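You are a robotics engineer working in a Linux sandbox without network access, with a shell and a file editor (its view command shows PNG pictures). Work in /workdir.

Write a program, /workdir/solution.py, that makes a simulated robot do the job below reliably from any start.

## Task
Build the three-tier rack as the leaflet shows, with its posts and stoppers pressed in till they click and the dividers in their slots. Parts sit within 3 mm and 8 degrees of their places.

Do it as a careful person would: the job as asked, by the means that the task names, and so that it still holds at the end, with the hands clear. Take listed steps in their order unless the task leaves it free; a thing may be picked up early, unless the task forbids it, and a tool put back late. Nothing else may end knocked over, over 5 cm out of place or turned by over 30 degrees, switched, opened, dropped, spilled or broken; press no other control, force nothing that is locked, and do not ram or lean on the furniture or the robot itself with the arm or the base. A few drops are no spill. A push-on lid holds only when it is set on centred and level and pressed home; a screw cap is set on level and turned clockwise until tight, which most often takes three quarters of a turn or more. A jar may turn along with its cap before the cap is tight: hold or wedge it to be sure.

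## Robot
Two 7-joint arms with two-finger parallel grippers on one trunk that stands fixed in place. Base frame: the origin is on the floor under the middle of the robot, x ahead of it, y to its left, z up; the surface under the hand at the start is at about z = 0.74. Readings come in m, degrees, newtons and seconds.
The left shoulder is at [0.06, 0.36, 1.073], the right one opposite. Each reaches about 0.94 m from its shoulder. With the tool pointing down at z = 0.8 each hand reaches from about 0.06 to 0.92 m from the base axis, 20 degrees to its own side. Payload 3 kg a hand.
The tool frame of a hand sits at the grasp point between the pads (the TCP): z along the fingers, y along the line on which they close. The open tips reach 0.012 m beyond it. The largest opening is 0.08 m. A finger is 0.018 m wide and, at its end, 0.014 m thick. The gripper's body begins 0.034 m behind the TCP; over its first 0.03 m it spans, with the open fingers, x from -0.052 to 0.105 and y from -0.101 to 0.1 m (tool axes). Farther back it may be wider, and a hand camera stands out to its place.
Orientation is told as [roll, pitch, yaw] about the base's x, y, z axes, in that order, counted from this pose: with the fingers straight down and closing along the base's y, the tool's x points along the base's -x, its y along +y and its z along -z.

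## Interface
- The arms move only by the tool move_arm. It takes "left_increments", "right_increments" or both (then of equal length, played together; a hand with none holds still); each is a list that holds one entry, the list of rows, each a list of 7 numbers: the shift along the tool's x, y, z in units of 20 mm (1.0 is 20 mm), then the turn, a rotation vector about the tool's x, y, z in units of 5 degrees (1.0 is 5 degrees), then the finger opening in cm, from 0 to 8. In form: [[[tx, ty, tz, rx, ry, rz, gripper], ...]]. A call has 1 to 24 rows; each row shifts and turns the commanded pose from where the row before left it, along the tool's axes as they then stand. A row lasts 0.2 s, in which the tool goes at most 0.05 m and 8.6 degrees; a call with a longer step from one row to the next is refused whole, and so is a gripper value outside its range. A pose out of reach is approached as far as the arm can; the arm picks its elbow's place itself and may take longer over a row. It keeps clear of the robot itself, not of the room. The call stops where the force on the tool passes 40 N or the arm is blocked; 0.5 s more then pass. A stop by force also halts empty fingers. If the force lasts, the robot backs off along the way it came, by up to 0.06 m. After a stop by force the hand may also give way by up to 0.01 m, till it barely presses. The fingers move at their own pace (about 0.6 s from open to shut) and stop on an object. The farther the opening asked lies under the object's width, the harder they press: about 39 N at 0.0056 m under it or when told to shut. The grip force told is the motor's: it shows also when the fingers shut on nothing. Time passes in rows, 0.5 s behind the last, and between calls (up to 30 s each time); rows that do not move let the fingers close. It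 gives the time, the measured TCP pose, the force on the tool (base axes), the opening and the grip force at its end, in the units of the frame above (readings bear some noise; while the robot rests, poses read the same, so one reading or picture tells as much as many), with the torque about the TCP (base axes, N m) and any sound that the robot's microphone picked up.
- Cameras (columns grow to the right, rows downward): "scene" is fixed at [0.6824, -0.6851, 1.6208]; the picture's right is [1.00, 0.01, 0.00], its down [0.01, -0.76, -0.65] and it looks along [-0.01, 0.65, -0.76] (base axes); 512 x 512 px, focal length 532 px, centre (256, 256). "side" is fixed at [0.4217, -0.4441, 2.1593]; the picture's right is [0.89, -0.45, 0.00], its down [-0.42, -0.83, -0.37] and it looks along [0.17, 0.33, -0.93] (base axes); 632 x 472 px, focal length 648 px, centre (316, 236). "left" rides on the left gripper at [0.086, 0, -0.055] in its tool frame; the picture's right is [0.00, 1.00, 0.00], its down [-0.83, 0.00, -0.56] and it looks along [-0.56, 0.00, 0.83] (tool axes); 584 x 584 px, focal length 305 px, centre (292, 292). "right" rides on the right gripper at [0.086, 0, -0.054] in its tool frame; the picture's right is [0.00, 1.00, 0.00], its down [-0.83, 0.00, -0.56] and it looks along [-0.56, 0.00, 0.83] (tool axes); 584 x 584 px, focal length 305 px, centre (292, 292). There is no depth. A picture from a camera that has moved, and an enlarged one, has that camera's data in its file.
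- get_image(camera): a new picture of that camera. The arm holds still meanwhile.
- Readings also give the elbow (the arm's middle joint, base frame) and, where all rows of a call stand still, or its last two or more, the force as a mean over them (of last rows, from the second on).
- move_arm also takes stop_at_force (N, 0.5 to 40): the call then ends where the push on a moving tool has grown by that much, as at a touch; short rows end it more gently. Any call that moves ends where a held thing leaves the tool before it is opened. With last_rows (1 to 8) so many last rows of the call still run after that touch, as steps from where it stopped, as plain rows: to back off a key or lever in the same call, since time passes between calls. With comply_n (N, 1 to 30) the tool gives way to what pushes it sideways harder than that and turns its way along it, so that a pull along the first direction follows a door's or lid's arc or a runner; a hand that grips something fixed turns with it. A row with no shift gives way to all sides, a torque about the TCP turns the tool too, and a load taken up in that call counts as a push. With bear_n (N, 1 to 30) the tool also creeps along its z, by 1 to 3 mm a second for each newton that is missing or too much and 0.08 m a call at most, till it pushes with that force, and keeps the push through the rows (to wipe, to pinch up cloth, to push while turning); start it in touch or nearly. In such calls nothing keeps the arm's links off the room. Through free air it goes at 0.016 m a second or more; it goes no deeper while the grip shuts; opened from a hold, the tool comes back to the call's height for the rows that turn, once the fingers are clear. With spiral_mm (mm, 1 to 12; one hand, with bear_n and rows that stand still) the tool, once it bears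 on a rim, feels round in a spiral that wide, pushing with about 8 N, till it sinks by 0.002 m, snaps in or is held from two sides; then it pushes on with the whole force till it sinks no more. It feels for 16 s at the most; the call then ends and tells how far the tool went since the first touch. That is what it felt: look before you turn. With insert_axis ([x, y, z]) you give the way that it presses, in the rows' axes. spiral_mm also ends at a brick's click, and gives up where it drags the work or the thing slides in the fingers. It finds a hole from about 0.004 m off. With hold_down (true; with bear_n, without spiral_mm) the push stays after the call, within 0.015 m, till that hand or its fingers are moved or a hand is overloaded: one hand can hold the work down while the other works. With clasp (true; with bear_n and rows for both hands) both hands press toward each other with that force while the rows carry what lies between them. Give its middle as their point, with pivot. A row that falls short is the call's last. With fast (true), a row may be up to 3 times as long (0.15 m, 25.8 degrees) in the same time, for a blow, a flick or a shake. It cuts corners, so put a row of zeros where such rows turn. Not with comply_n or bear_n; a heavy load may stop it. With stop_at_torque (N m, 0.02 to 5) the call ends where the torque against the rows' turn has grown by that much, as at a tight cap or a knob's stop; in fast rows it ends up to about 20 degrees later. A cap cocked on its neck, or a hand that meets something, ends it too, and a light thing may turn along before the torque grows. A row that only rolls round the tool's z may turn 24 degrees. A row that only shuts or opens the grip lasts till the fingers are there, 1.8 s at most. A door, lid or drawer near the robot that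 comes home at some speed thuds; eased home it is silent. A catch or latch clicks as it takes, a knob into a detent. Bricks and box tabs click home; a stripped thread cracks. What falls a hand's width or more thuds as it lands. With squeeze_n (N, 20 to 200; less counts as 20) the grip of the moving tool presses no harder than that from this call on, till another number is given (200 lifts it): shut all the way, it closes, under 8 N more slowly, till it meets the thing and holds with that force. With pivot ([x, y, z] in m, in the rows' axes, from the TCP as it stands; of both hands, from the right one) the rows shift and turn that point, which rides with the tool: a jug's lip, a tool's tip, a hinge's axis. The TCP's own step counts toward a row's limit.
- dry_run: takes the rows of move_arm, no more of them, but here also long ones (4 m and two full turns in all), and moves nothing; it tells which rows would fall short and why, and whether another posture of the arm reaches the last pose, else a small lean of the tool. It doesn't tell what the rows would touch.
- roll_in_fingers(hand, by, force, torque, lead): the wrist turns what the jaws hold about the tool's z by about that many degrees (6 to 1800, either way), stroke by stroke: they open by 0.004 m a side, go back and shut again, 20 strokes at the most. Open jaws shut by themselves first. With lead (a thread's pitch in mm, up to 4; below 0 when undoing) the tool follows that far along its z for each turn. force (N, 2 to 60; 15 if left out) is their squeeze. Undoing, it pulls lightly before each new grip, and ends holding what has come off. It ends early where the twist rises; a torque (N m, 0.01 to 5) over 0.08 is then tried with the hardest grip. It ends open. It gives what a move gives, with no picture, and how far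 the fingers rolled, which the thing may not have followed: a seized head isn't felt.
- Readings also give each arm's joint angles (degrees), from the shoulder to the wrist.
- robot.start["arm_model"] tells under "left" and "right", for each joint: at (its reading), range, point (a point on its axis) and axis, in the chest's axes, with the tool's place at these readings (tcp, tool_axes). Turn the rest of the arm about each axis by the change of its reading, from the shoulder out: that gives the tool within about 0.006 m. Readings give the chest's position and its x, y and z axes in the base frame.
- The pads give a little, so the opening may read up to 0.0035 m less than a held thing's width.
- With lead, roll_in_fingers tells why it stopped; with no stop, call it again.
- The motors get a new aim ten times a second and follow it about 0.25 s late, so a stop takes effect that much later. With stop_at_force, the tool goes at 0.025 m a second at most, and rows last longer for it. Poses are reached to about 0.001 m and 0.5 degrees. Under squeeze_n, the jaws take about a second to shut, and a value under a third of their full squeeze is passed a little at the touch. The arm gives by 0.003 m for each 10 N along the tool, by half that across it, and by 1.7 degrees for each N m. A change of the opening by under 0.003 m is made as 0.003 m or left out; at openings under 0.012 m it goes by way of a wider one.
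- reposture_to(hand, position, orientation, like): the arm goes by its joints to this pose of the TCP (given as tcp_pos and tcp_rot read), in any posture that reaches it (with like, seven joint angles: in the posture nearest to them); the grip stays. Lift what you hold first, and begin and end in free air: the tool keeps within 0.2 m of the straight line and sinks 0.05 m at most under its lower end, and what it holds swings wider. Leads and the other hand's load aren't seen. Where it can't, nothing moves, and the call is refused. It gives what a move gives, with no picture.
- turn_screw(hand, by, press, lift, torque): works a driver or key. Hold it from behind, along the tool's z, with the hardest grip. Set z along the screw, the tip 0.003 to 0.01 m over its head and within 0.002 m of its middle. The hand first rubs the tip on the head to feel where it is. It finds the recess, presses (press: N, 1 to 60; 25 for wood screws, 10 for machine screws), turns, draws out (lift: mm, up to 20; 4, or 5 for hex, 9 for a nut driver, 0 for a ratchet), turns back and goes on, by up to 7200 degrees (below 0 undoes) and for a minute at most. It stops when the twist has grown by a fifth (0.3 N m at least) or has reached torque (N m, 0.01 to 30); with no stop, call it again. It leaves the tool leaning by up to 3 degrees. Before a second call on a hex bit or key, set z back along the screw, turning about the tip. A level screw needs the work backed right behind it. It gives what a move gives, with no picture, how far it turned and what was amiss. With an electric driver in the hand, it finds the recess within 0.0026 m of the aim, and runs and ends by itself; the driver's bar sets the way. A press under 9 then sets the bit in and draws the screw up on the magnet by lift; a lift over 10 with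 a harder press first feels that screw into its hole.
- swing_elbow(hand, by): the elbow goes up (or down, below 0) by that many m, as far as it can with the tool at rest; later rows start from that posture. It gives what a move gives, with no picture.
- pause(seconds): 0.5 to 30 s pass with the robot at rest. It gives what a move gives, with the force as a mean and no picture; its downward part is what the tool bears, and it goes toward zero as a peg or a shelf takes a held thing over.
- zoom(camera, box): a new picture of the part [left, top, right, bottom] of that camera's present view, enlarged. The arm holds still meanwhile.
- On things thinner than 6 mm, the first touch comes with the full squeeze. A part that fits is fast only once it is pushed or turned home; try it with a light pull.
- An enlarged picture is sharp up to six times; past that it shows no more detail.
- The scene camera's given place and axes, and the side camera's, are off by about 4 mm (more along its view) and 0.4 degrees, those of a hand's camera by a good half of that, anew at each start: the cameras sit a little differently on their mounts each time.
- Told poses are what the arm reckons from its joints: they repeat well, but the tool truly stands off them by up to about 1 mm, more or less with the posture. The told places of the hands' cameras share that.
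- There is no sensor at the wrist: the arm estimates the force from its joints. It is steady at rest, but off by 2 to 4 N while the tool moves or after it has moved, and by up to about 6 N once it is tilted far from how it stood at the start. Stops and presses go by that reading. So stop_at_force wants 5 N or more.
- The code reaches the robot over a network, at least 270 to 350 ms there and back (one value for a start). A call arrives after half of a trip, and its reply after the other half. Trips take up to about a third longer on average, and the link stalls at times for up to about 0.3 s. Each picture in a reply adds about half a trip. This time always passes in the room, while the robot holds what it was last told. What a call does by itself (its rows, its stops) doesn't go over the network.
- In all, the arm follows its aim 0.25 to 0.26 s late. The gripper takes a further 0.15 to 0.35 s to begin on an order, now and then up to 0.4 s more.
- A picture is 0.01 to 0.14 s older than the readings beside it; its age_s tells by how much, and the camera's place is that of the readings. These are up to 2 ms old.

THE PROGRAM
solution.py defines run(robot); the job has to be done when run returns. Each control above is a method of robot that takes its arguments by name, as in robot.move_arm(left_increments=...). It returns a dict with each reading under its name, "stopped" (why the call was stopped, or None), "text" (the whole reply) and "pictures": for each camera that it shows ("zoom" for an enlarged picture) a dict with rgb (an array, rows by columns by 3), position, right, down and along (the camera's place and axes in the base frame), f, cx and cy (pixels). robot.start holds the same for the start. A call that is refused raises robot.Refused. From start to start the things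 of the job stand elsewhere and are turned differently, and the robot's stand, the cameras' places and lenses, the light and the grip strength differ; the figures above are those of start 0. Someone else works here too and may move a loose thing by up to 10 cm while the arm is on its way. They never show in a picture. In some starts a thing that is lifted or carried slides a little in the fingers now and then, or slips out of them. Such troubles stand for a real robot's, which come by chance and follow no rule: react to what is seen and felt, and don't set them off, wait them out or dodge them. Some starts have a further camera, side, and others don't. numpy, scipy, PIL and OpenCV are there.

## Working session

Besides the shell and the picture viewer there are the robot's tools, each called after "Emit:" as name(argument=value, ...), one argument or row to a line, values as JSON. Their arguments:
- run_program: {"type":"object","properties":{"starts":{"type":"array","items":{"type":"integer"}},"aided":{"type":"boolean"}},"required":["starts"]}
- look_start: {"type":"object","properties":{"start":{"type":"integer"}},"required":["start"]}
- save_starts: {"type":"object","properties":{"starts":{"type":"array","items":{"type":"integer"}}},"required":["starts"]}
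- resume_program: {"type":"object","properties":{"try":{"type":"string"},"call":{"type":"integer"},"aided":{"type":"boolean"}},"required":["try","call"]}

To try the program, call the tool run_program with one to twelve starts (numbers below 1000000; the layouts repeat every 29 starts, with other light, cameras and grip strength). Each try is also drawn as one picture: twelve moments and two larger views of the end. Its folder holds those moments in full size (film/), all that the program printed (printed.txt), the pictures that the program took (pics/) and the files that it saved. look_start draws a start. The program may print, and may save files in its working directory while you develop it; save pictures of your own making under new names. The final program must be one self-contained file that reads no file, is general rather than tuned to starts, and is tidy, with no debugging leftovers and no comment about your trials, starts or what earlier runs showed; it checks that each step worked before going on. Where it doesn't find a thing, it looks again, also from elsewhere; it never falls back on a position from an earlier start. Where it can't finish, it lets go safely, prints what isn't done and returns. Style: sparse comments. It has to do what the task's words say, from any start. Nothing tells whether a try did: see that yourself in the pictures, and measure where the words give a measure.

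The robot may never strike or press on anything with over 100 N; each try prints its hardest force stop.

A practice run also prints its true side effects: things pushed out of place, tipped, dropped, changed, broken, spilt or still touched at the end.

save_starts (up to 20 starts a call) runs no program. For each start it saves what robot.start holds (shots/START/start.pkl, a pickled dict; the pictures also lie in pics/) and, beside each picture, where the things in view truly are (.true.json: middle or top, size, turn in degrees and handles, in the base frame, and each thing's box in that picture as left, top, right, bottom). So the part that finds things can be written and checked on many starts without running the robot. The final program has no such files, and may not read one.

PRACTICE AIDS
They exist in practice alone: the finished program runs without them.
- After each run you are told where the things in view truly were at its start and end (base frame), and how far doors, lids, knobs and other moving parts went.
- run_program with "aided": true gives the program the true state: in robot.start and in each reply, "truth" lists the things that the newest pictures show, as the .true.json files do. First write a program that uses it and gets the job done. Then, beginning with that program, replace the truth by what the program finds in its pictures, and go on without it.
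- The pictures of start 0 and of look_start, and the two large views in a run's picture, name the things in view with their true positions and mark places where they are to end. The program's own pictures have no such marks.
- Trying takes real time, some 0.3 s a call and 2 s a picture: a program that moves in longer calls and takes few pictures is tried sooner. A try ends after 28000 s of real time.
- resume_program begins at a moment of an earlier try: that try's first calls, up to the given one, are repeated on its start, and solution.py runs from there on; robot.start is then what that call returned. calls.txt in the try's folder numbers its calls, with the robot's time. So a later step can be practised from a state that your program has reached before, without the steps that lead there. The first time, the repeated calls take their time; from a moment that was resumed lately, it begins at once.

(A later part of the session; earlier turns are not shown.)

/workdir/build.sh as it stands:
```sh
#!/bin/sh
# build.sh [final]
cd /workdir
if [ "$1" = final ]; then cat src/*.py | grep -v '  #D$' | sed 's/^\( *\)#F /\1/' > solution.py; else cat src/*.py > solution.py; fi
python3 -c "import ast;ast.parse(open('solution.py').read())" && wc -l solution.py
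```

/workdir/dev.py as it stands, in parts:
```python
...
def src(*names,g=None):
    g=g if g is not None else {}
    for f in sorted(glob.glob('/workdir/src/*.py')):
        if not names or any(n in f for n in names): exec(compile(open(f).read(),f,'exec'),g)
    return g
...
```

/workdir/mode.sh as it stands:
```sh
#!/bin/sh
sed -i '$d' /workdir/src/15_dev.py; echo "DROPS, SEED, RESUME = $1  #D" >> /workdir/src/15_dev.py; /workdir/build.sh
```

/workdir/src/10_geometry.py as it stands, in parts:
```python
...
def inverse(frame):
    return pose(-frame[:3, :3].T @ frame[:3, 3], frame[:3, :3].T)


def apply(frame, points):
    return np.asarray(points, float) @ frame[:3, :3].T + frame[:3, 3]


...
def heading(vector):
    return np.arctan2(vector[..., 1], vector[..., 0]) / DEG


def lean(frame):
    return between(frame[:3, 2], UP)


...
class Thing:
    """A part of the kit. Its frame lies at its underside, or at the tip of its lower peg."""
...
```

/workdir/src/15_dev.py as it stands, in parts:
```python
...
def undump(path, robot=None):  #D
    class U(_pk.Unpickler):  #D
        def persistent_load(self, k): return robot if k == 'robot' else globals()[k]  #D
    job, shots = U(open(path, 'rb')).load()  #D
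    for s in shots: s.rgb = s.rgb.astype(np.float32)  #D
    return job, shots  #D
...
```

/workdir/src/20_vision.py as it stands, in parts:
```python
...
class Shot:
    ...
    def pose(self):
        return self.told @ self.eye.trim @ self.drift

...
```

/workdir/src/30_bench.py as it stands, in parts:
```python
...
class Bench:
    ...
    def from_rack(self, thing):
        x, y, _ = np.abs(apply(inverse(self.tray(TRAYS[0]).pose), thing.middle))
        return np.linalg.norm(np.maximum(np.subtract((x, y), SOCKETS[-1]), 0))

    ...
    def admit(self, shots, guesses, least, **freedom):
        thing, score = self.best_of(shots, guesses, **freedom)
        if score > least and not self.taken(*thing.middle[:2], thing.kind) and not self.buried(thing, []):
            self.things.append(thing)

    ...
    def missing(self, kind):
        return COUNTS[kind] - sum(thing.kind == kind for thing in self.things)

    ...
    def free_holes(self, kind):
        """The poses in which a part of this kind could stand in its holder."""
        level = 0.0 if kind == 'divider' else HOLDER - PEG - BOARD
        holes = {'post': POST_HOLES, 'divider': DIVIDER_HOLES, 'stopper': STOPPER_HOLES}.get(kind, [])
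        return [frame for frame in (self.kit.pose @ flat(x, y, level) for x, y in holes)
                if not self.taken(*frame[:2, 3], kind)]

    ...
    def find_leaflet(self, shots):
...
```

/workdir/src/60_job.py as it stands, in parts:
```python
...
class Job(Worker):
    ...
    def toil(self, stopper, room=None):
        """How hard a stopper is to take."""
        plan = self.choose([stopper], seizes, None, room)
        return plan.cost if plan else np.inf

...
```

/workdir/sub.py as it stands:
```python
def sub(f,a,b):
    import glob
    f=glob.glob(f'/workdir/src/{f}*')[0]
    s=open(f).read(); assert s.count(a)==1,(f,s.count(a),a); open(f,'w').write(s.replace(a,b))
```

```bash
cd /workdir && cat > t_238.py <<'EOF'
import sys
from dev import *
G=src(); globals().update(G)
job,_=undump('runs/048_start238/trouble1013.pkl'); bench=job.bench
for t in bench.things:
    if t.tray is None: print(t, t.middle, round(lean(t.pose)), round(heading(t.pose[:3,0])), 'from rack', round(bench.from_rack(t),3), 'toil', job.toil(t) if t.kind!='tray' else '', apply(inverse(bench.kit.pose), t.middle))
print(bench.kit.pose)
EOF
python3 t_238.py
```

```text
lavender tray [ 0.7285 -0.0406  0.7692] 0 91 from rack 0.0 toil  [ 0.1422 -0.001   0.0202]
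white stopper [0.621  0.0946 0.7598] 90 120 from rack 0.052 toil 2.0936174886418897 [0.036  0.1352 0.0108]
white stopper [ 0.581  -0.099   0.7759] 87 42 from rack 0.079 toil 1.2079378793533397 [-0.0058 -0.058   0.0269]
white stopper [0.5804 0.0188 0.7761] 89 -14 from rack 0.078 toil 0.8251278107531234 [-0.0054  0.0597  0.0271]
white stopper [0.7112 0.0655 0.7599] 89 17 from rack 0.007 toil inf [0.1259 0.1053 0.0109]
yellow divider [ 0.692  -0.1651  0.7509] 90 12 from rack 0.025 toil inf [ 0.1045 -0.1252  0.0019]
[[ 1.     -0.0093  0.      0.5863]
 [ 0.0093  1.      0.     -0.0409]
 [ 0.      0.      1.      0.749 ]
 [ 0.      0.      0.      1.    ]]
```

```bash
cd /workdir && grep -v '^      t' runs/048_start238/log.txt | grep -n "STEP\|TROUBLE\|give room\|drag \|found\|pick white stopper\|DROP\|site\|stopper \[" | cut -c1-170 | head -90
```

```text
5:    white stopper [0.6209 0.0948 0.7598] lean 90 head 119.4
6:    white stopper [0.6736 0.1176 0.7599] lean 90 head -162.4
7:    white stopper [ 0.554  -0.1711  0.7593] lean 93 head -14.0
8:    white stopper [0.6186 0.0428 0.7594] lean 90 head -14.4
9:site inf [] 1.68 [ 0.7263 -0.0396]
11:pick white stopper at [ 0.554  -0.1711  0.7593] right cost 7.96 (0.5597 -0.1725 0.7635 76.0 0.0 12.0)
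19:pick white stopper at [0.6186 0.0428 0.7594] left cost 14.19 (0.6239 0.0426 0.7677 15.6 0.0 -12.0)
31:pick white stopper at [0.6736 0.1176 0.7599] left cost 9.96 (0.6761 0.1177 0.7641 2.6 0.0 12.0)
45:STEP divider lavender [ 0.7267 -0.0704  0.7529]
57:STEP divider lavender [ 0.7264 -0.0083  0.7529]
64:TROUBLE the yellow divider slipped out 
70:   found yellow divider [ 0.626  -0.2822  0.7688] lean 2
71:STEP divider lavender [ 0.7264 -0.0083  0.7529]
101:STEP post lavender [ 0.7977 -0.1378  0.7751]
112:STEP post lavender [0.7955 0.0601 0.7751]
123:STEP post lavender [ 0.6591 -0.1385  0.775 ]
134:STEP post lavender [0.6572 0.0592 0.775 ]
146:pick white stopper at [0.7404 0.1005 0.7603] left cost 10.66 (0.7404 0.1005 0.7629 -93.0 0.0 0.0)
153:TROUBLE the white stopper slipped out 
165:   found white stopper [0.7117 0.0658 0.7588] lean 92
166:STEP tray lavender [ 0.7274 -0.0388  0.854 ]
191:STEP post pink [ 0.7978 -0.1371  0.8802]
202:STEP post pink [0.7952 0.0615 0.8801]
213:STEP post pink [ 0.6604 -0.1394  0.8802]
224:STEP post pink [0.6576 0.0592 0.8801]
235:STEP tray pink [ 0.7286 -0.04    0.9592]
247:STEP divider teal [ 0.7292 -0.0713  0.9632]
254:TROUBLE the yellow divider slipped out 
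261:   found yellow divider [ 0.6914 -0.1671  0.7622] lean 62
262:give room yellow divider None
264:   drag left (0.6569 -0.1745 0.7828 -165.0 0.0 38.0) [-14.1, -14.1, 0.0]
269:   found yellow divider [ 0.692  -0.1651  0.7509] lean 90
270:give room yellow divider None
272:STEP divider teal [ 0.7292 -0.0709  0.9632]
284:give room yellow divider None
286:STEP divider teal [ 0.7279 -0.0096  0.9632]
287:give room yellow divider None
289:TROUBLE no divider can be brought to its place 
290:give room yellow divider None
292:STEP divider teal [ 0.7279 -0.0096  0.9632]
293:give room yellow divider None
295:TROUBLE no divider can be brought to its place 
296:give room yellow divider None
298:STEP divider teal [ 0.7279 -0.0096  0.9632]
299:give room yellow divider None
301:TROUBLE no divider can be brought to its place 
309:give room yellow divider None
311:STEP divider teal [ 0.7274 -0.0084  0.9631]
312:give room yellow divider None
314:TROUBLE no divider can be brought to its place 
315:give room yellow divider None
317:STEP divider teal [ 0.7274 -0.0084  0.9631]
318:give room yellow divider None
320:TROUBLE no divider can be brought to its place 
321:give room yellow divider None
323:STEP divider teal [ 0.7274 -0.0084  0.9631]
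324:give room yellow divider None
326:TROUBLE no divider can be brought to its place 
334:give room yellow divider None
336:STEP divider teal [ 0.7276 -0.0085  0.9629]
337:give room yellow divider None
339:TROUBLE no divider can be brought to its place 
340:give room yellow divider None
342:STEP divider teal [ 0.7276 -0.0085  0.9629]
343:give room yellow divider None
345:TROUBLE no divider can be brought to its place 
346:give room yellow divider None
348:STEP divider teal [ 0.7276 -0.0085  0.9629]
349:give room yellow divider None
351:TROUBLE no divider can be brought to its place 
```

```bash
cd /workdir && sed -n 265,345p src/30_bench.py; cat t_survey.py
```

```text
        for colour in TRAYS:
            if self.tray(colour) is None:
                for guess in level_trays(shots, colour, BOARD):
                    self.admit(shots, [guess], least)

    def top_tier(self):
        return [part for part in self.stack(self.tray(TRAYS[0])) if part.kind == 'tray'][-1]

    def move_rack(self, tier, frame):
        base = self.tray(TRAYS[0])
        self.move(base, frame @ inverse(tier.pose) @ base.pose)

    def find_rack(self, shots):
        """Follows the rack, by its top tier, to where it stands now."""
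        base, tier = self.tray(TRAYS[0]), self.top_tier()
        former = tier.pose
        for guess in level_trays(shots, tier.colour, former[2, 3]):
            yaw = heading(former[:3, 0])
            frame = flat(*guess.pose[:3, 3], yaw + wrap(heading(guess.pose[:3, 0]) - yaw, 180))
            self.move_rack(tier, frame)
            group = Loose(self.stack(base), frame, spread((8, 8, 0), (0, 0, 8)))
            seen, share = fit(shots, self.scene, [group], (9, 5, 3, 2))[tier]
            if seen < 100 or share < 0.45:
                self.move_rack(tier, former)
        note('   rack moved', twist(inverse(former) @ tier.pose))  #D

    def free_holes(self, kind):
        """The poses in which a part of this kind could stand in its holder."""
        level = 0.0 if kind == 'divider' else HOLDER - PEG - BOARD
        holes = {'post': POST_HOLES, 'divider': DIVIDER_HOLES, 'stopper': STOPPER_HOLES}.get(kind, [])
        return [frame for frame in (self.kit.pose @ flat(x, y, level) for x, y in holes)
                if not self.taken(*frame[:2, 3], kind)]

    def find_standing(self, shots):
        if self.missing('divider'):
            image = chart(shots, 'yellow', (HOLDER + 0.005, BOARD + 0.037))
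            for x, y, yaw in peaks(image, 0.115, 0.003, 0.008, 60, 6, 0.25):
                if self.missing('divider') and not self.taken(x, y, 'divider'):
                    self.admit(shots, [Thing('divider', 'yellow', flat(x, y, BOARD, yaw))], 0.4)
        if self.missing('post'):
            image = chart(shots, 'white', (0.79, 0.805, 0.82, 0.835))
            for x, y, _ in peaks(image, 0.01, 0.01, 0.01, 1, 14, 0.25):
                if self.missing('post') and not self.taken(x, y, 'post'):
                    self.admit(shots, [Thing('post', 'white', flat(x, y, HOLDER - PEG))], 0.45)

    def taken(self, x, y, kind):
        return any(np.linalg.norm(thing.middle[:2] - (x, y)) < 0.014 for thing in self.loose(kind))

    def find_kit(self):
        """Places the board, the holders and the strip by the posts and dividers that stand in them."""
        seen = [np.array([thing.middle[:2] for thing in self.loose(kind)]) for kind in ('post', 'divider')]
        if not all(len(points) for points in seen):
            return
        holes, points = np.array(POST_HOLES + DIVIDER_HOLES), np.vstack(seen)
        best = None
        for a, b in itertools.product(POST_HOLES, DIVIDER_HOLES):
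            yaw = heading(seen[0][0] - seen[1][0]) - heading(np.subtract(a, b))
            turn = spin(UP * yaw * DEG)[:2, :2]
            shift = seen[0][0] - turn @ a
            gaps = np.linalg.norm((holes @ turn.T + shift)[:, None] - points, axis=2).min(0)
            misfit = np.minimum(gaps, 0.02).sum()
            if best is None or misfit < best[0]:
                best = misfit, flat(*shift, BOARD, yaw)
        self.kit = Thing('tray', 'wood', best[1])
        self.kit.solids = FIXTURES

    def find_leaflet(self, shots):
        image = cv2.morphologyEx(chart(shots, 'white', (TABLE,), self.things), cv2.MORPH_CLOSE, disc(0.03))
        image[np.abs(FLOOR[..., 1] - self.kit.pose[1, 3]) > 0.38] = 0
        image[FLOOR[..., 0] < self.kit.pose[0, 3] + 0.25] = 0
        for x, y, yaw in sorted(peaks(image, 0.42, 0.04, 0.015, 60, 3, 0.1)):
            leaflet = Thing('tray', 'white', flat(x, y, TABLE, wrap(yaw - 90, 180)) @ pose((-0.022, 0, 0)))
            leaflet.solids = [LEAFLET]
            if fit(shots, self.scene + [leaflet], [resting(leaflet, 10)], (25, 12, 6, 3))[leaflet][1] > 0.2:
                self.leaflet = leaflet
                return

    def find_table(self, shots):
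        seen = (chart(shots, 'wood', (TABLE,), self.things) > 0.5) | (np.abs(self.heights([]) - BOARD) < MM)
        self.bare = cv2.morphologyEx(seen.astype(np.uint8), cv2.MORPH_CLOSE, disc(0.02))

import sys
from dev import *
G=src(); globals().update(G)
G['note']=lambda *a: None
def survey(d,gain=(1,1,1)):
    def ld(f):
        p=load(f); p['rgb']=np.clip(p['rgb']*np.array(gain),0,255).astype(np.uint8); return p
    job,_=undump(sorted(glob.glob(d+'/job*.pkl')+glob.glob(d+'/trouble*.pkl'))[0])
    eyes={s:Eye(ld(f'{d}/pics/000_{s}.png')) for s in('left','right')}; shots=[]
    for f in [f for f in sorted(glob.glob(d+'/pics/???_*.png')) if '/000_' not in f][:9]:
        arm=job.left if 'left' in f else job.right; p=ld(f); T=camera_pose(p)@inverse(arm.mount)
        shots.append(Shot(p,eyes[arm.side],[(T,fingers(0.08)+PALM)]))
    b=Bench(); b.find_trays(shots[:2],0.15)
    drifts={s:spread(.5,.04) for s in shots}
    fit(shots,b.scene,[resting(t) for t in b.things],(8,4,2),drifts,spread(2.5,.25))
    b.find_standing(shots); b.find_kit()
    if b.kit:
        fit(shots,b.scene,[resting(t) for t in b.things],(4,2),drifts,spread(2.5,.25))
        b.find_leaflet(shots); b.find_table(shots); b.find_stoppers(shots)
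    print(d,gain,{k:len(b.loose(k)) for k in COUNTS},bool(b.leaflet),int(b.bare.sum()),[np.round([e.woods[0],e.woods[1]],2).tolist() for e in eyes.values()],flush=True)
    return b,shots
if __name__=='__main__':
    gains=eval(sys.argv[1])
    for d in sys.argv[2:]:
        for g in gains: survey(d,g)
```

```bash
cd /workdir && cat > e_holes.py <<'EOF'
from sub import sub
sub('30', '''    def taken(self, x, y, kind):''', '''    def check_holes(self, shots):
        for kind, colour in (('post', 'white'), ('divider', 'yellow')):
            for hole in self.free_holes(kind):
                if self.missing(kind):
                    self.admit(shots, [Thing(kind, colour, hole)], 0.6)

    def taken(self, x, y, kind):''')
sub('60', '''        bench.find_leaflet(shots)
''', '''        bench.check_holes(shots)
        bench.find_leaflet(shots)
''')
EOF
python3 e_holes.py && sed -i 's/b.find_leaflet(shots); b.find_table/b.check_holes(shots); b.find_leaflet(shots); b.find_table/' t_survey.py && ./mode.sh "{}, 0, ''" && nproc && (for d in runs/048_start241 runs/048_start238 runs/048_start244 runs/048_start240; do timeout 550 python3 t_survey.py '[(1,1,1),(0.8,1,1.1)]' $d & done; wait)
```

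```text
2495 solution.py
2
runs/048_start241 (1, 1, 1) {'tray': 3, 'post': 8, 'divider': 4, 'stopper': 4} True 157617 [[[0.18, -0.3, 140.25], [0.14, -0.3, 115.42]], [[-0.02, -0.22, 94.05], [-0.08, -0.19, 116.26]]]
runs/048_start240 (1, 1, 1) {'tray': 3, 'post': 8, 'divider': 4, 'stopper': 4} True 143670 [[[0.16, -0.33, 99.0], [0.16, -0.34, 98.86]], [[0.18, -0.34, 111.1], [0.17, -0.36, 115.87]]]
runs/048_start244 (1, 1, 1) {'tray': 3, 'post': 8, 'divider': 4, 'stopper': 4} True 168834 [[[0.19, -0.34, 76.45], [0.18, -0.32, 90.63]], [[0.2, -0.35, 118.25], [0.17, -0.32, 121.98]]]
runs/048_start238 (1, 1, 1) {'tray': 3, 'post': 8, 'divider': 4, 'stopper': 4} True 149628 [[[0.21, -0.32, 97.9], [0.19, -0.31, 91.38]], [[0.28, -0.37, 105.6], [0.25, -0.37, 106.41]]]
runs/048_start241 (0.8, 1, 1.1) {'tray': 3, 'post': 8, 'divider': 4, 'stopper': 4} True 157536 [[[-0.04, -0.3, 140.25], [-0.07, -0.22, 115.99]], [[-0.24, -0.13, 94.05], [-0.3, -0.11, 116.23]]]
runs/048_start244 (0.8, 1, 1.1) {'tray': 3, 'post': 8, 'divider': 4, 'stopper': 4} True 169214 [[[-0.03, -0.25, 76.45], [-0.04, -0.24, 90.54]], [[-0.02, -0.26, 118.25], [-0.05, -0.24, 121.82]]]
runs/048_start240 (0.8, 1, 1.1) {'tray': 3, 'post': 8, 'divider': 4, 'stopper': 4} True 143712 [[[-0.06, -0.24, 99.0], [-0.06, -0.26, 98.78]], [[-0.04, -0.25, 111.1], [-0.05, -0.27, 115.48]]]
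runs/048_start238 (0.8, 1, 1.1) {'tray': 3, 'post': 8, 'divider': 4, 'stopper': 4} True 149662 [[[-0.01, -0.23, 97.9], [-0.03, -0.22, 91.32]], [[0.06, -0.28, 105.6], [0.03, -0.29, 106.31]]]
```

```bash
cd /workdir && ./build.sh final && awk 'length>120' solution.py | head; python3 t_unused.py; grep -n "#D\|note(\|dump(\|DROPS\|RESUME\|pickle\|open(" solution.py; cp -r src bak/src_j; cp solution.py bak/final_j.py
```

```text
2379 solution.py
undefined set()
```

Emit:
run_program(
  starts=[246,247,248,249,250,251,252,253,254,255,256,257],
)

```text
start 246: the program ran to its end; ended at 1032 s after 488 calls; force stops 0; side effects: none; picture: runs/049_start246/film.png
truly, at the start (base frame, m): lavender rack tray middle [0.768, -0.006, 0.769], turned -88.0 degrees; pink rack tray middle [0.802, 0.254, 0.769], turned 99.0 degrees; teal rack tray middle [0.788, -0.307, 0.769], turned -91.0 degrees; yellow divider middle [0.626, -0.229, 0.769], turned -91.0 degrees; yellow divider middle [0.626, -0.281, 0.769], turned -91.0 degrees; yellow divider middle [0.625, -0.333, 0.769], turned -91.0 degrees; yellow divider middle [0.624, -0.385, 0.769], turned -91.0 degrees; white rack post middle [0.599, 0.317, 0.796], turned 179.0 degrees; white rack post middle [0.598, 0.265, 0.796], turned 179.0 degrees; white rack post middle [0.597, 0.213, 0.796], turned 179.0 degrees; white rack post middle [0.596, 0.161, 0.796], turned 179.0 degrees; white rack post middle [0.654, 0.316, 0.796], turned 179.0 degrees; white rack post middle [0.653, 0.264, 0.796], turned 179.0 degrees; white rack post middle [0.652, 0.212, 0.796], turned 179.0 degrees; white rack post middle [0.651, 0.16, 0.796], turned 179.0 degrees; white corner stopper middle [0.634, -0.191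, 0.76], turned -100.0 degrees
truly, at the end (base frame, m): lavender rack tray middle [0.767, -0.005, 0.769], turned -88.0 degrees; pink rack tray middle [0.767, -0.006, 0.874], turned 92.0 degrees; teal rack tray middle [0.767, -0.006, 0.979], turned -88.0 degrees; yellow divider middle [0.768, -0.036, 0.773], turned -88.0 degrees; yellow divider middle [0.766, 0.026, 0.773], turned 92.0 degrees; yellow divider middle [0.768, -0.037, 0.983], turned 92.0 degrees; yellow divider middle [0.766, 0.025, 0.983], turned 91.0 degrees; white rack post middle [0.701, -0.106, 0.821], turned -164.0 degrees; white rack post middle [0.695, 0.092, 0.821], turned 179.0 degrees; white rack post middle [0.696, 0.091, 0.926], turned -179.0 degrees; white rack post middle [0.839, -0.102, 0.821], turned -178.0 degrees; white rack post middle [0.833, 0.096, 0.821], turned -151.0 degrees; white rack post middle [0.834, 0.095, 0.926], turned -75.0 degrees; white rack post middle [0.701, -0.107, 0.926], turned 180.0 degrees; white rack post middle [0.839, -0.103, 0.926], turned -165.0 degrees; white corner stopper middle [0.701, -0.107, 1.002], turned -70.0 degrees
The rack is built.

start 247: the program ran to its end; ended at 1142 s after 531 calls; force stops 0; side effects: none; picture: runs/049_start247/film.png
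truly, at the start (base frame, m): lavender rack tray middle [0.742, -0.076, 0.769], turned -95.0 degrees; pink rack tray middle [0.795, 0.204, 0.769], turned -91.0 degrees; teal rack tray middle [0.798, -0.343, 0.769], turned -91.0 degrees; yellow divider middle [0.637, -0.264, 0.769], turned -91.0 degrees; yellow divider middle [0.636, -0.316, 0.769], turned -91.0 degrees; yellow divider middle [0.635, -0.368, 0.769], turned -91.0 degrees; yellow divider middle [0.633, -0.42, 0.769], turned -91.0 degrees; white rack post middle [0.612, 0.281, 0.796], turned 179.0 degrees; white rack post middle [0.61, 0.229, 0.796], turned 179.0 degrees; white rack post middle [0.609, 0.177, 0.796], turned 179.0 degrees; white rack post middle [0.608, 0.125, 0.796], turned 179.0 degrees; white rack post middle [0.667, 0.28, 0.796], turned 179.0 degrees; white rack post middle [0.665, 0.228, 0.796], turned 179.0 degrees; white rack post middle [0.664, 0.176, 0.796], turned 179.0 degrees; white rack post middle [0.663, 0.124, 0.796], turned 179.0 degrees; white corner stopper middle [0.854, -0.114, 0.76], turned -77.0 degrees
truly, at the end (base frame, m): lavender rack tray middle [0.743, -0.075, 0.769], turned -95.0 degrees; pink rack tray middle [0.744, -0.076, 0.874], turned -95.0 degrees; teal rack tray middle [0.744, -0.076, 0.979], turned -95.0 degrees; yellow divider middle [0.741, -0.105, 0.773], turned -95.0 degrees; yellow divider middle [0.746, -0.044, 0.773], turned -95.0 degrees; yellow divider middle [0.742, -0.107, 0.983], turned -95.0 degrees; yellow divider middle [0.746, -0.046, 0.983], turned -95.0 degrees; white rack post middle [0.82, 0.018, 0.821], turned 119.0 degrees; white rack post middle [0.82, 0.017, 0.926], turned -81.0 degrees; white rack post middle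 [0.667, -0.169, 0.926], turned -173.0 degrees; white rack post middle [0.804, -0.179, 0.821], turned 174.0 degrees; white rack post middle [0.666, -0.168, 0.821], turned -173.0 degrees; white rack post middle [0.682, 0.029, 0.821], turned 172.0 degrees; white rack post middle [0.683, 0.029, 0.926], turned 175.0 degrees; white rack post middle [0.804, -0.18, 0.926], turned 161.0 degrees; white corner stopper middle [0.683, 0.028, 1.002], turned 104.0 degrees
The rack is built.

start 248: the program ran to its end; ended at 1287 s after 612 calls; force stops 0; side effects: none; picture: runs/049_start248/film.png
truly, at the start (base frame, m): lavender rack tray middle [0.747, -0.048, 0.769], turned -89.0 degrees; pink rack tray middle [0.79, 0.228, 0.769], turned 89.0 degrees; teal rack tray middle [0.801, -0.325, 0.769], turned 85.0 degrees; yellow divider middle [0.632, -0.239, 0.769], turned -89.0 degrees; yellow divider middle [0.632, -0.291, 0.769], turned -89.0 degrees; yellow divider middle [0.633, -0.343, 0.769], turned -89.0 degrees; yellow divider middle [0.634, -0.395, 0.769], turned -89.0 degrees; white rack post middle [0.588, 0.305, 0.796], turned -179.0 degrees; white rack post middle [0.588, 0.253, 0.796], turned -179.0 degrees; white rack post middle [0.589, 0.201, 0.796], turned -179.0 degrees; white rack post middle [0.59, 0.149, 0.796], turned -179.0 degrees; white rack post middle [0.643, 0.306, 0.796], turned -179.0 degrees; white rack post middle [0.643, 0.254, 0.796], turned -179.0 degrees; white rack post middle [0.644, 0.202, 0.796], turned -179.0 degrees; white rack post middle [0.645, 0.15, 0.796], turned -179.0 degrees; white corner stopper middle [0.549, 0.038, 0.753], turned 155.0 degrees
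truly, at the end (base frame, m): lavender rack tray middle [0.75, -0.045, 0.769], turned -89.0 degrees; pink rack tray middle [0.751, -0.045, 0.874], turned 91.0 degrees; teal rack tray middle [0.751, -0.046, 0.979], turned 91.0 degrees; yellow divider middle [0.75, -0.076, 0.773], turned -89.0 degrees; yellow divider middle [0.749, -0.014, 0.773], turned -89.0 degrees; yellow divider middle [0.752, -0.077, 0.983], turned -89.0 degrees; yellow divider middle [0.75, -0.016, 0.983], turned 91.0 degrees; white rack post middle [0.683, -0.145, 0.821], turned -160.0 degrees; white rack post middle [0.679, 0.053, 0.821], turned -178.0 degrees; white rack post middle [0.683, -0.146, 0.926], turned -162.0 degrees; white rack post middle [0.821, -0.143, 0.821], turned -180.0 degrees; white rack post middle [0.817, 0.055, 0.821], turned -151.0 degrees; white rack post middle [0.818, 0.055, 0.926], turned 162.0 degrees; white rack post middle [0.68, 0.052, 0.926], turned -177.0 degrees; white rack post middle [0.821, -0.143, 0.926], turned 151.0 degrees; white corner stopper middle [0.818, 0.054, 1.002], turned 131.0 degrees
Trying again, as the white stopper does not lie as it seemed.
Trying again, as the pink tray slipped out.
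Trying again, as the pink tray is not where it was.
Trying again, as the white post slipped out.
The rack is built.

start 249: the program ran to its end; ended at 1213 s after 561 calls; force stops 0; side effects: none; picture: runs/049_start249/film.png
truly, at the start (base frame, m): lavender rack tray middle [0.703, -0.024, 0.769], turned -92.0 degrees; pink rack tray middle [0.851, 0.275, 0.769], turned 5.0 degrees; teal rack tray middle [0.843, -0.384, 0.769], turned 15.0 degrees; yellow divider middle [0.636, -0.243, 0.769], turned -89.0 degrees; yellow divider middle [0.636, -0.295, 0.769], turned -89.0 degrees; yellow divider middle [0.637, -0.347, 0.769], turned -89.0 degrees; yellow divider middle [0.637, -0.399, 0.769], turned -89.0 degrees; white rack post middle [0.593, 0.302, 0.796], turned -179.0 degrees; white rack post middle [0.594, 0.25, 0.796], turned -179.0 degrees; white rack post middle [0.594, 0.198, 0.796], turned -179.0 degrees; white rack post middle [0.595, 0.146, 0.796], turned -179.0 degrees; white rack post middle [0.648, 0.302, 0.796], turned -179.0 degrees; white rack post middle [0.649, 0.25, 0.796], turned -179.0 degrees; white rack post middle [0.649, 0.198, 0.796], turned -179.0 degrees; white rack post middle [0.65, 0.146, 0.796], turned -179.0 degrees; white corner stopper middle [0.859, 0.033, 0.76], turned 75.0 degrees
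truly, at the end (base frame, m): lavender rack tray middle [0.705, -0.025, 0.769], turned -92.0 degrees; pink rack tray middle [0.705, -0.026, 0.874], turned -92.0 degrees; teal rack tray middle [0.705, -0.026, 0.979], turned 88.0 degrees; yellow divider middle [0.704, -0.056, 0.773], turned -92.0 degrees; yellow divider middle [0.707, 0.006, 0.773], turned -92.0 degrees; yellow divider middle [0.705, -0.057, 0.983], turned -92.0 degrees; yellow divider middle [0.707, 0.005, 0.983], turned -92.0 degrees; white rack post middle [0.633, -0.121, 0.821], turned 176.0 degrees; white rack post middle [0.64, 0.077, 0.821], turned 178.0 degrees; white rack post middle [0.64, 0.076, 0.926], turned 178.0 degrees; white rack post middle [0.771, -0.127, 0.926], turned 163.0 degrees; white rack post middle [0.778, 0.071, 0.821], turned -172.0 degrees; white rack post middle [0.778, 0.071, 0.926], turned -168.0 degrees; white rack post middle [0.633, -0.122, 0.926], turned 177.0 degrees; white rack post middle [0.771, -0.127, 0.821], turned 178.0 degrees; white corner stopper middle [0.64, 0.076, 1.002], turned -82.0 degrees
Trying again, as the white stopper slipped out.
Trying again, as the white post has slid down to its pin.
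The rack is built.

start 250: the program ran to its end; ended at 1199 s after 561 calls; force stops 0; side effects: none; picture: runs/049_start250/film.png
truly, at the start (base frame, m): lavender rack tray middle [0.813, -0.052, 0.769], turned 13.0 degrees; pink rack tray middle [0.837, 0.183, 0.769], turned -91.0 degrees; teal rack tray middle [0.837, -0.347, 0.769], turned -91.0 degrees; yellow divider middle [0.675, -0.269, 0.769], turned -91.0 degrees; yellow divider middle [0.674, -0.321, 0.769], turned -91.0 degrees; yellow divider middle [0.673, -0.373, 0.769], turned -91.0 degrees; yellow divider middle [0.673, -0.425, 0.769], turned -91.0 degrees; white rack post middle [0.646, 0.276, 0.796], turned 179.0 degrees; white rack post middle [0.645, 0.224, 0.796], turned 179.0 degrees; white rack post middle [0.644, 0.172, 0.796], turned 179.0 degrees; white rack post middle [0.643, 0.12, 0.796], turned 179.0 degrees; white rack post middle [0.701, 0.275, 0.796], turned 179.0 degrees; white rack post middle [0.7, 0.223, 0.796], turned 179.0 degrees; white rack post middle [0.699, 0.171, 0.796], turned 179.0 degrees; white rack post middle [0.698, 0.119, 0.796], turned 179.0 degrees; white corner stopper middle [0.581, -0.132, 0.75], turned -173.0 degrees
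truly, at the end (base frame, m): lavender rack tray middle [0.756, -0.072, 0.769], turned 87.0 degrees; pink rack tray middle [0.756, -0.071, 0.874], turned -93.0 degrees; teal rack tray middle [0.756, -0.071, 0.979], turned -93.0 degrees; yellow divider middle [0.754, -0.103, 0.773], turned -93.0 degrees; yellow divider middle [0.757, -0.04, 0.773], turned -93.0 degrees; yellow divider middle [0.755, -0.102, 0.983], turned -93.0 degrees; yellow divider middle [0.758, -0.04, 0.983], turned -93.0 degrees; white rack post middle [0.83, 0.023, 0.821], turned 117.0 degrees; white rack post middle [0.692, 0.031, 0.821], turned 177.0 degrees; white rack post middle [0.681, -0.166, 0.926], turned -167.0 degrees; white rack post middle [0.819, -0.174, 0.821], turned 174.0 degrees; white rack post middle [0.681, -0.167, 0.821], turned 175.0 degrees; white rack post middle [0.83, 0.024, 0.926], turned -79.0 degrees; white rack post middle [0.692, 0.031, 0.926], turned 175.0 degrees; white rack post middle [0.819, -0.174, 0.926], turned 162.0 degrees; white corner stopper middle [0.682, -0.166, 1.002], turned -30.0 degrees
Trying again, as the white stopper does not lie as it seemed.
Trying again, as the white stopper does not lie as it seemed.
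The rack is built.

start 251: the program ran to its end; ended at 1307 s after 620 calls; force stops 0; side effects: none; picture: runs/049_start251/film.png
truly, at the start (base frame, m): lavender rack tray middle [0.74, 0.04, 0.769], turned -120.0 degrees; pink rack tray middle [0.785, 0.326, 0.769], turned 80.0 degrees; teal rack tray middle [0.79, -0.265, 0.769], turned -90.0 degrees; yellow divider middle [0.627, -0.19, 0.769], turned -90.0 degrees; yellow divider middle [0.627, -0.242, 0.769], turned -90.0 degrees; yellow divider middle [0.627, -0.294, 0.769], turned -90.0 degrees; yellow divider middle [0.627, -0.346, 0.769], turned -90.0 degrees; white rack post middle [0.59, 0.355, 0.796], turned 180.0 degrees; white rack post middle [0.59, 0.303, 0.796], turned 180.0 degrees; white rack post middle [0.59, 0.251, 0.796], turned 180.0 degrees; white rack post middle [0.59, 0.199, 0.796], turned 180.0 degrees; white rack post middle [0.645, 0.355, 0.796], turned 180.0 degrees; white rack post middle [0.645, 0.303, 0.796], turned 180.0 degrees; white rack post middle [0.645, 0.251, 0.796], turned 180.0 degrees; white rack post middle [0.645, 0.199, 0.796], turned 180.0 degrees; white corner stopper middle [0.523, -0.097, 0.751], turned 178.0 degrees
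truly, at the end (base frame, m): lavender rack tray middle [0.742, 0.038, 0.769], turned -120.0 degrees; pink rack tray middle [0.743, 0.038, 0.874], turned 60.0 degrees; teal rack tray middle [0.743, 0.038, 0.979], turned -120.0 degrees; yellow divider middle [0.758, 0.064, 0.773], turned -120.0 degrees; yellow divider middle [0.727, 0.011, 0.773], turned -120.0 degrees; yellow divider middle [0.758, 0.065, 0.983], turned 60.0 degrees; yellow divider middle [0.727, 0.012, 0.983], turned 60.0 degrees; white rack post middle [0.732, 0.158, 0.821], turned -179.0 degrees; white rack post middle [0.633, -0.013, 0.821], turned 176.0 degrees; white rack post middle [0.732, 0.158, 0.926], turned 176.0 degrees; white rack post middle [0.752, -0.083, 0.821], turned 179.0 degrees; white rack post middle [0.851, 0.089, 0.821], turned 105.0 degrees; white rack post middle [0.852, 0.089, 0.926], turned -75.0 degrees; white rack post middle [0.753, -0.082, 0.926], turned -149.0 degrees; white rack post middle [0.633, -0.013, 0.926], turned -178.0 degrees; white corner stopper middle [0.852, 0.09, 1.002], turned -93.0 degrees
Trying again, as the white post has slid down to its pin.
Trying again, as a move was refused: row 1 steps farther than a row can; nothing moved.
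Trying again, as a move was refused: row 1 steps farther than a row can; nothing moved.
Trying again, as a move was refused: row 1 steps farther than a row can; nothing moved.
Trying again, as a move was refused: row 1 steps farther than a row can; nothing moved.
Trying again, as a move was refused: row 1 steps farther than a row can; nothing moved.
Trying again, as a move was refused: row 1 steps farther than a row can; nothing moved.
The rack is built.

start 252: the program ran to its end; ended at 1107 s after 522 calls; force stops 0; side effects: none; picture: runs/049_start252/film.png
truly, at the start (base frame, m): lavender rack tray middle [0.803, 0.065, 0.769], turned -89.0 degrees; pink rack tray middle [0.898, 0.376, 0.769], turned 178.0 degrees; teal rack tray middle [0.854, -0.199, 0.769], turned -89.0 degrees; yellow divider middle [0.689, -0.127, 0.769], turned -89.0 degrees; yellow divider middle [0.69, -0.179, 0.769], turned -89.0 degrees; yellow divider middle [0.692, -0.231, 0.769], turned -89.0 degrees; yellow divider middle [0.693, -0.283, 0.769], turned -89.0 degrees; white rack post middle [0.641, 0.417, 0.796], turned -179.0 degrees; white rack post middle [0.642, 0.365, 0.796], turned -179.0 degrees; white rack post middle [0.643, 0.313, 0.796], turned -179.0 degrees; white rack post middle [0.644, 0.261, 0.796], turned -179.0 degrees; white rack post middle [0.696, 0.418, 0.796], turned -179.0 degrees; white rack post middle [0.697, 0.366, 0.796], turned -179.0 degrees; white rack post middle [0.698, 0.314, 0.796], turned -179.0 degrees; white rack post middle [0.699, 0.262, 0.796], turned -179.0 degrees; white corner stopper middle [0.649, 0.215, 0.76], turned -105.0 degrees
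truly, at the end (base frame, m): lavender rack tray middle [0.778, 0.024, 0.769], turned -89.0 degrees; pink rack tray middle [0.778, 0.024, 0.874], turned 91.0 degrees; teal rack tray middle [0.778, 0.024, 0.979], turned -89.0 degrees; yellow divider middle [0.778, -0.008, 0.773], turned -89.0 degrees; yellow divider middle [0.777, 0.055, 0.773], turned -89.0 degrees; yellow divider middle [0.778, -0.007, 0.983], turned -89.0 degrees; yellow divider middle [0.778, 0.055, 0.983], turned 91.0 degrees; white rack post middle [0.845, 0.124, 0.821], turned -151.0 degrees; white rack post middle [0.848, -0.074, 0.926], turned -73.0 degrees; white rack post middle [0.845, 0.124, 0.926], turned -149.0 degrees; white rack post middle [0.849, -0.074, 0.821], turned -177.0 degrees; white rack post middle [0.711, -0.076, 0.821], turned -177.0 degrees; white rack post middle [0.707, 0.121, 0.821], turned -177.0 degrees; white rack post middle [0.71, -0.076, 0.926], turned -178.0 degrees; white rack post middle [0.707, 0.122, 0.926], turned -177.0 degrees; white corner stopper middle [0.848, -0.074, 1.002], turned -93.0 degrees
The rack is built.

start 253: the program ran to its end; ended at 978 s after 426 calls; force stops 0; side effects: none; picture: runs/049_start253/film.png
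truly, at the start (base frame, m): lavender rack tray middle [0.876, -0.106, 0.769], turned 170.0 degrees; pink rack tray middle [0.883, 0.215, 0.769], turned -90.0 degrees; teal rack tray middle [0.928, -0.371, 0.769], turned -175.0 degrees; yellow divider middle [0.727, -0.24, 0.769], turned -90.0 degrees; yellow divider middle [0.727, -0.292, 0.769], turned -90.0 degrees; yellow divider middle [0.727, -0.344, 0.769], turned -90.0 degrees; yellow divider middle [0.727, -0.396, 0.769], turned -90.0 degrees; white rack post middle [0.69, 0.305, 0.796], turned -180.0 degrees; white rack post middle [0.69, 0.253, 0.796], turned 180.0 degrees; white rack post middle [0.69, 0.201, 0.796], turned 180.0 degrees; white rack post middle [0.69, 0.149, 0.796], turned 180.0 degrees; white rack post middle [0.745, 0.305, 0.796], turned -180.0 degrees; white rack post middle [0.745, 0.253, 0.796], turned -180.0 degrees; white rack post middle [0.745, 0.201, 0.796], turned -180.0 degrees; white rack post middle [0.745, 0.149, 0.796], turned -180.0 degrees; white corner stopper middle [0.735, 0.115, 0.76], turned -6.0 degrees
truly, at the end (base frame, m): lavender rack tray middle [0.803, -0.03, 0.769], turned -90.0 degrees; pink rack tray middle [0.804, -0.03, 0.874], turned -90.0 degrees; teal rack tray middle [0.928, -0.371, 0.769], turned -175.0 degrees; yellow divider middle [0.803, -0.061, 0.773], turned -90.0 degrees; yellow divider middle [0.803, 0.001, 0.773], turned -90.0 degrees; yellow divider middle [0.727, -0.344, 0.769], turned -90.0 degrees; yellow divider middle [0.727, -0.396, 0.769], turned -90.0 degrees; white rack post middle [0.872, 0.069, 0.821], turned -137.0 degrees; white rack post middle [0.734, 0.069, 0.821], turned -179.0 degrees; white rack post middle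 [0.873, -0.128, 0.926], turned 178.0 degrees; white rack post middle [0.872, -0.129, 0.821], turned 133.0 degrees; white rack post middle [0.734, -0.129, 0.821], turned -179.0 degrees; white rack post middle [0.872, 0.07, 0.926], turned -165.0 degrees; white rack post middle [0.735, -0.129, 0.926], turned -165.0 degrees; white rack post middle [0.954, 0.221, 0.758], turned 179.0 degrees; white corner stopper middle [0.693, 0.014, 0.776], turned 70.0 degrees
Trying again, as the white post slipped out.
Trying again, as no post can be brought to its place.
Trying again, as no post can be brought to its place.
Trying again, as no post can be brought to its place.
Trying again, as no post can be brought to its place.
Trying again, as no post can be brought to its place.
Trying again, as no post can be brought to its place.
Trying again, as no post can be brought to its place.
Trying again, as no post can be brought to its place.
The rack is not finished, as no post can be brought to its place. Still missing: a post on the pink tray, a tray on the pink tray, a divider on the teal tray, a stopper on the teal tray.

start 254: the program ran to its end; ended at 918 s after 311 calls; force stops 0; side effects: none; picture: runs/049_start254/film.png
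truly, at the start (base frame, m): lavender rack tray middle [0.745, -0.15, 0.769], turned -90.0 degrees; pink rack tray middle [0.783, 0.115, 0.769], turned -90.0 degrees; teal rack tray middle [0.828, -0.475, 0.769], turned -172.0 degrees; yellow divider middle [0.627, -0.34, 0.769], turned -90.0 degrees; yellow divider middle [0.627, -0.392, 0.769], turned -90.0 degrees; yellow divider middle [0.627, -0.444, 0.769], turned -90.0 degrees; yellow divider middle [0.627, -0.496, 0.769], turned -90.0 degrees; white rack post middle [0.59, 0.205, 0.796], turned 180.0 degrees; white rack post middle [0.59, 0.153, 0.796], turned 180.0 degrees; white rack post middle [0.59, 0.101, 0.796], turned 180.0 degrees; white rack post middle [0.59, 0.049, 0.796], turned 180.0 degrees; white rack post middle [0.645, 0.205, 0.796], turned 180.0 degrees; white rack post middle [0.645, 0.153, 0.796], turned 180.0 degrees; white rack post middle [0.645, 0.101, 0.796], turned 180.0 degrees; white rack post middle [0.645, 0.049, 0.796], turned 180.0 degrees; white corner stopper middle [0.894, -0.142, 0.75], turned -30.0 degrees
truly, at the end (base frame, m): lavender rack tray middle [0.746, -0.15, 0.769], turned -90.0 degrees; pink rack tray middle [0.783, 0.115, 0.769], turned -90.0 degrees; teal rack tray middle [0.828, -0.475, 0.769], turned -172.0 degrees; yellow divider middle [0.746, -0.181, 0.773], turned -90.0 degrees; yellow divider middle [0.746, -0.119, 0.773], turned -90.0 degrees; yellow divider middle [0.627, -0.444, 0.769], turned -90.0 degrees; yellow divider middle [0.627, -0.496, 0.769], turned -90.0 degrees; white rack post middle [0.59, 0.205, 0.796], turned 180.0 degrees; white rack post middle [0.59, 0.153, 0.796], turned 180.0 degrees; white rack post middle [0.59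, 0.101, 0.796], turned 180.0 degrees; white rack post middle [0.59, 0.049, 0.796], turned 180.0 degrees; white rack post middle [0.645, 0.205, 0.796], turned 180.0 degrees; white rack post middle [0.645, 0.153, 0.796], turned 180.0 degrees; white rack post middle [0.645, 0.101, 0.796], turned 180.0 degrees; white rack post middle [0.645, 0.049, 0.796], turned 180.0 degrees; white corner stopper middle [0.774, -0.325, 0.759], turned 66.0 degrees
Trying again, as the white stopper does not lie as it seemed.
Trying again, as the white stopper does not lie as it seemed.
Trying again, as the white stopper does not lie as it seemed.
Trying again, as the white stopper does not lie as it seemed.
Trying again, as the white stopper does not lie as it seemed.
Trying again, as the white stopper does not lie as it seemed.
Trying again, as the white stopper does not lie as it seemed.
Trying again, as the white stopper does not lie as it seemed.
Trying again, as the white stopper does not lie as it seemed.
Trying again, as the white stopper does not lie as it seemed.
The rack is not finished, as the white stopper does not lie as it seemed. Still missing: a post on the lavender tray, a tray on the lavender tray, a post on the pink tray, a tray on the pink tray, a divider on the teal tray, a stopper on the teal tray.

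start 255: the program ran to its end; ended at 1118 s after 524 calls; force stops 1, the hardest at 40 N; side effects: none; picture: runs/049_start255/film.png
truly, at the start (base frame, m): lavender rack tray middle [0.745, -0.05, 0.769], turned -90.0 degrees; pink rack tray middle [0.783, 0.215, 0.769], turned -90.0 degrees; teal rack tray middle [0.79, -0.315, 0.769], turned -90.0 degrees; yellow divider middle [0.627, -0.24, 0.769], turned -90.0 degrees; yellow divider middle [0.627, -0.292, 0.769], turned -90.0 degrees; yellow divider middle [0.627, -0.344, 0.769], turned -90.0 degrees; yellow divider middle [0.627, -0.396, 0.769], turned -90.0 degrees; white rack post middle [0.59, 0.305, 0.796], turned 180.0 degrees; white rack post middle [0.59, 0.253, 0.796], turned 180.0 degrees; white rack post middle [0.59, 0.201, 0.796], turned 180.0 degrees; white rack post middle [0.59, 0.149, 0.796], turned 180.0 degrees; white rack post middle [0.645, 0.305, 0.796], turned 180.0 degrees; white rack post middle [0.645, 0.253, 0.796], turned 180.0 degrees; white rack post middle [0.645, 0.201, 0.796], turned 180.0 degrees; white rack post middle [0.645, 0.149, 0.796], turned 180.0 degrees; white corner stopper middle [0.562, 0.103, 0.76], turned 8.0 degrees
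truly, at the end (base frame, m): lavender rack tray middle [0.747, -0.051, 0.769], turned -90.0 degrees; pink rack tray middle [0.747, -0.051, 0.874], turned -90.0 degrees; teal rack tray middle [0.747, -0.051, 0.979], turned -90.0 degrees; yellow divider middle [0.747, -0.082, 0.773], turned -90.0 degrees; yellow divider middle [0.747, -0.02, 0.773], turned -90.0 degrees; yellow divider middle [0.748, -0.082, 0.983], turned -90.0 degrees; yellow divider middle [0.747, -0.021, 0.983], turned 90.0 degrees; white rack post middle [0.678, -0.15, 0.821], turned -162.0 degrees; white rack post middle [0.816, 0.049, 0.926], turned -73.0 degrees; white rack post middle [0.679, -0.15, 0.926], turned -162.0 degrees; white rack post middle [0.816, -0.15, 0.821], turned 105.0 degrees; white rack post middle [0.816, 0.048, 0.821], turned -151.0 degrees; white rack post middle [0.678, 0.048, 0.821], turned -178.0 degrees; white rack post middle [0.678, 0.048, 0.926], turned -179.0 degrees; white rack post middle [0.817, -0.149, 0.926], turned 151.0 degrees; white corner stopper middle [0.679, -0.151, 1.002], turned -94.0 degrees
The rack is built.

start 256: the program ran to its end; ended at 1058 s after 490 calls; force stops 0; side effects: none; picture: runs/049_start256/film.png
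truly, at the start (base frame, m): lavender rack tray middle [0.732, -0.048, 0.769], turned -88.0 degrees; pink rack tray middle [0.795, 0.267, 0.769], turned 177.0 degrees; teal rack tray middle [0.785, -0.311, 0.769], turned -88.0 degrees; yellow divider middle [0.62, -0.241, 0.769], turned -88.0 degrees; yellow divider middle [0.621, -0.293, 0.769], turned -88.0 degrees; yellow divider middle [0.623, -0.345, 0.769], turned -88.0 degrees; yellow divider middle [0.624, -0.397, 0.769], turned -88.0 degrees; white rack post middle [0.567, 0.303, 0.796], turned -178.0 degrees; white rack post middle [0.569, 0.251, 0.796], turned -178.0 degrees; white rack post middle [0.57, 0.199, 0.796], turned -178.0 degrees; white rack post middle [0.572, 0.147, 0.796], turned -178.0 degrees; white rack post middle [0.622, 0.304, 0.796], turned -178.0 degrees; white rack post middle [0.624, 0.252, 0.796], turned -178.0 degrees; white rack post middle [0.625, 0.2, 0.796], turned -178.0 degrees; white rack post middle [0.627, 0.148, 0.796], turned -178.0 degrees; white corner stopper middle [0.544, -0.214, 0.76], turned -172.0 degrees
truly, at the end (base frame, m): lavender rack tray middle [0.733, -0.048, 0.769], turned -88.0 degrees; pink rack tray middle [0.733, -0.049, 0.874], turned 92.0 degrees; teal rack tray middle [0.733, -0.049, 0.979], turned -88.0 degrees; yellow divider middle [0.734, -0.08, 0.773], turned -88.0 degrees; yellow divider middle [0.732, -0.017, 0.773], turned -89.0 degrees; yellow divider middle [0.735, -0.081, 0.983], turned -88.0 degrees; yellow divider middle [0.732, -0.019, 0.983], turned -88.0 degrees; white rack post middle [0.667, -0.149, 0.821], turned -132.0 degrees; white rack post middle [0.661, 0.049, 0.821], turned -176.0 degrees; white rack post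 middle [0.661, 0.048, 0.926], turned -179.0 degrees; white rack post middle [0.805, -0.145, 0.821], turned -178.0 degrees; white rack post middle [0.799, 0.053, 0.821], turned -163.0 degrees; white rack post middle [0.799, 0.052, 0.926], turned -147.0 degrees; white rack post middle [0.667, -0.15, 0.926], turned -160.0 degrees; white rack post middle [0.805, -0.146, 0.926], turned 169.0 degrees; white corner stopper middle [0.661, 0.047, 1.002], turned -138.0 degrees
Trying again, as the white stopper has turned in the fingers.
The rack is built.

start 257: the program ran to its end; ended at 1110 s after 507 calls; force stops 0; side effects: none; picture: runs/049_start257/film.png
truly, at the start (base frame, m): lavender rack tray middle [0.734, -0.043, 0.769], turned -91.0 degrees; pink rack tray middle [0.793, 0.291, 0.769], turned 1.0 degrees; teal rack tray middle [0.774, -0.309, 0.769], turned -91.0 degrees; yellow divider middle [0.613, -0.231, 0.769], turned -91.0 degrees; yellow divider middle [0.612, -0.283, 0.769], turned -91.0 degrees; yellow divider middle [0.611, -0.335, 0.769], turned -91.0 degrees; yellow divider middle [0.61, -0.387, 0.769], turned -91.0 degrees; white rack post middle [0.585, 0.314, 0.796], turned 179.0 degrees; white rack post middle [0.584, 0.262, 0.796], turned 179.0 degrees; white rack post middle [0.583, 0.21, 0.796], turned 179.0 degrees; white rack post middle [0.582, 0.158, 0.796], turned 179.0 degrees; white rack post middle [0.64, 0.313, 0.796], turned 179.0 degrees; white rack post middle [0.639, 0.261, 0.796], turned 179.0 degrees; white rack post middle [0.638, 0.209, 0.796], turned 179.0 degrees; white rack post middle [0.637, 0.157, 0.796], turned 179.0 degrees; white corner stopper middle [0.543, -0.189, 0.76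], turned 75.0 degrees
truly, at the end (base frame, m): lavender rack tray middle [0.734, -0.044, 0.769], turned -91.0 degrees; pink rack tray middle [0.734, -0.045, 0.874], turned -91.0 degrees; teal rack tray middle [0.734, -0.045, 0.979], turned -91.0 degrees; yellow divider middle [0.733, -0.076, 0.773], turned -91.0 degrees; yellow divider middle [0.734, -0.014, 0.773], turned -91.0 degrees; yellow divider middle [0.734, -0.076, 0.983], turned -91.0 degrees; yellow divider middle [0.735, -0.014, 0.983], turned -91.0 degrees; white rack post middle [0.666, 0.056, 0.821], turned -180.0 degrees; white rack post middle [0.666, 0.055, 0.926], turned 177.0 degrees; white rack post middle [0.802, -0.144, 0.821], turned 179.0 degrees; white rack post middle [0.804, 0.054, 0.821], turned -153.0 degrees; white rack post middle [0.804, 0.054, 0.926], turned -154.0 degrees; white rack post middle [0.664, -0.143, 0.926], turned 178.0 degrees; white rack post middle [0.802, -0.144, 0.926], turned 164.0 degrees; white corner stopper middle [0.664, -0.143, 1.002], turned 178.0 degrees; white corner stopper middle [0.802, -0.145, 1.002], turned -79.0 degrees
Trying again, as the white stopper does not lie as it seemed.
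The rack is built.
```

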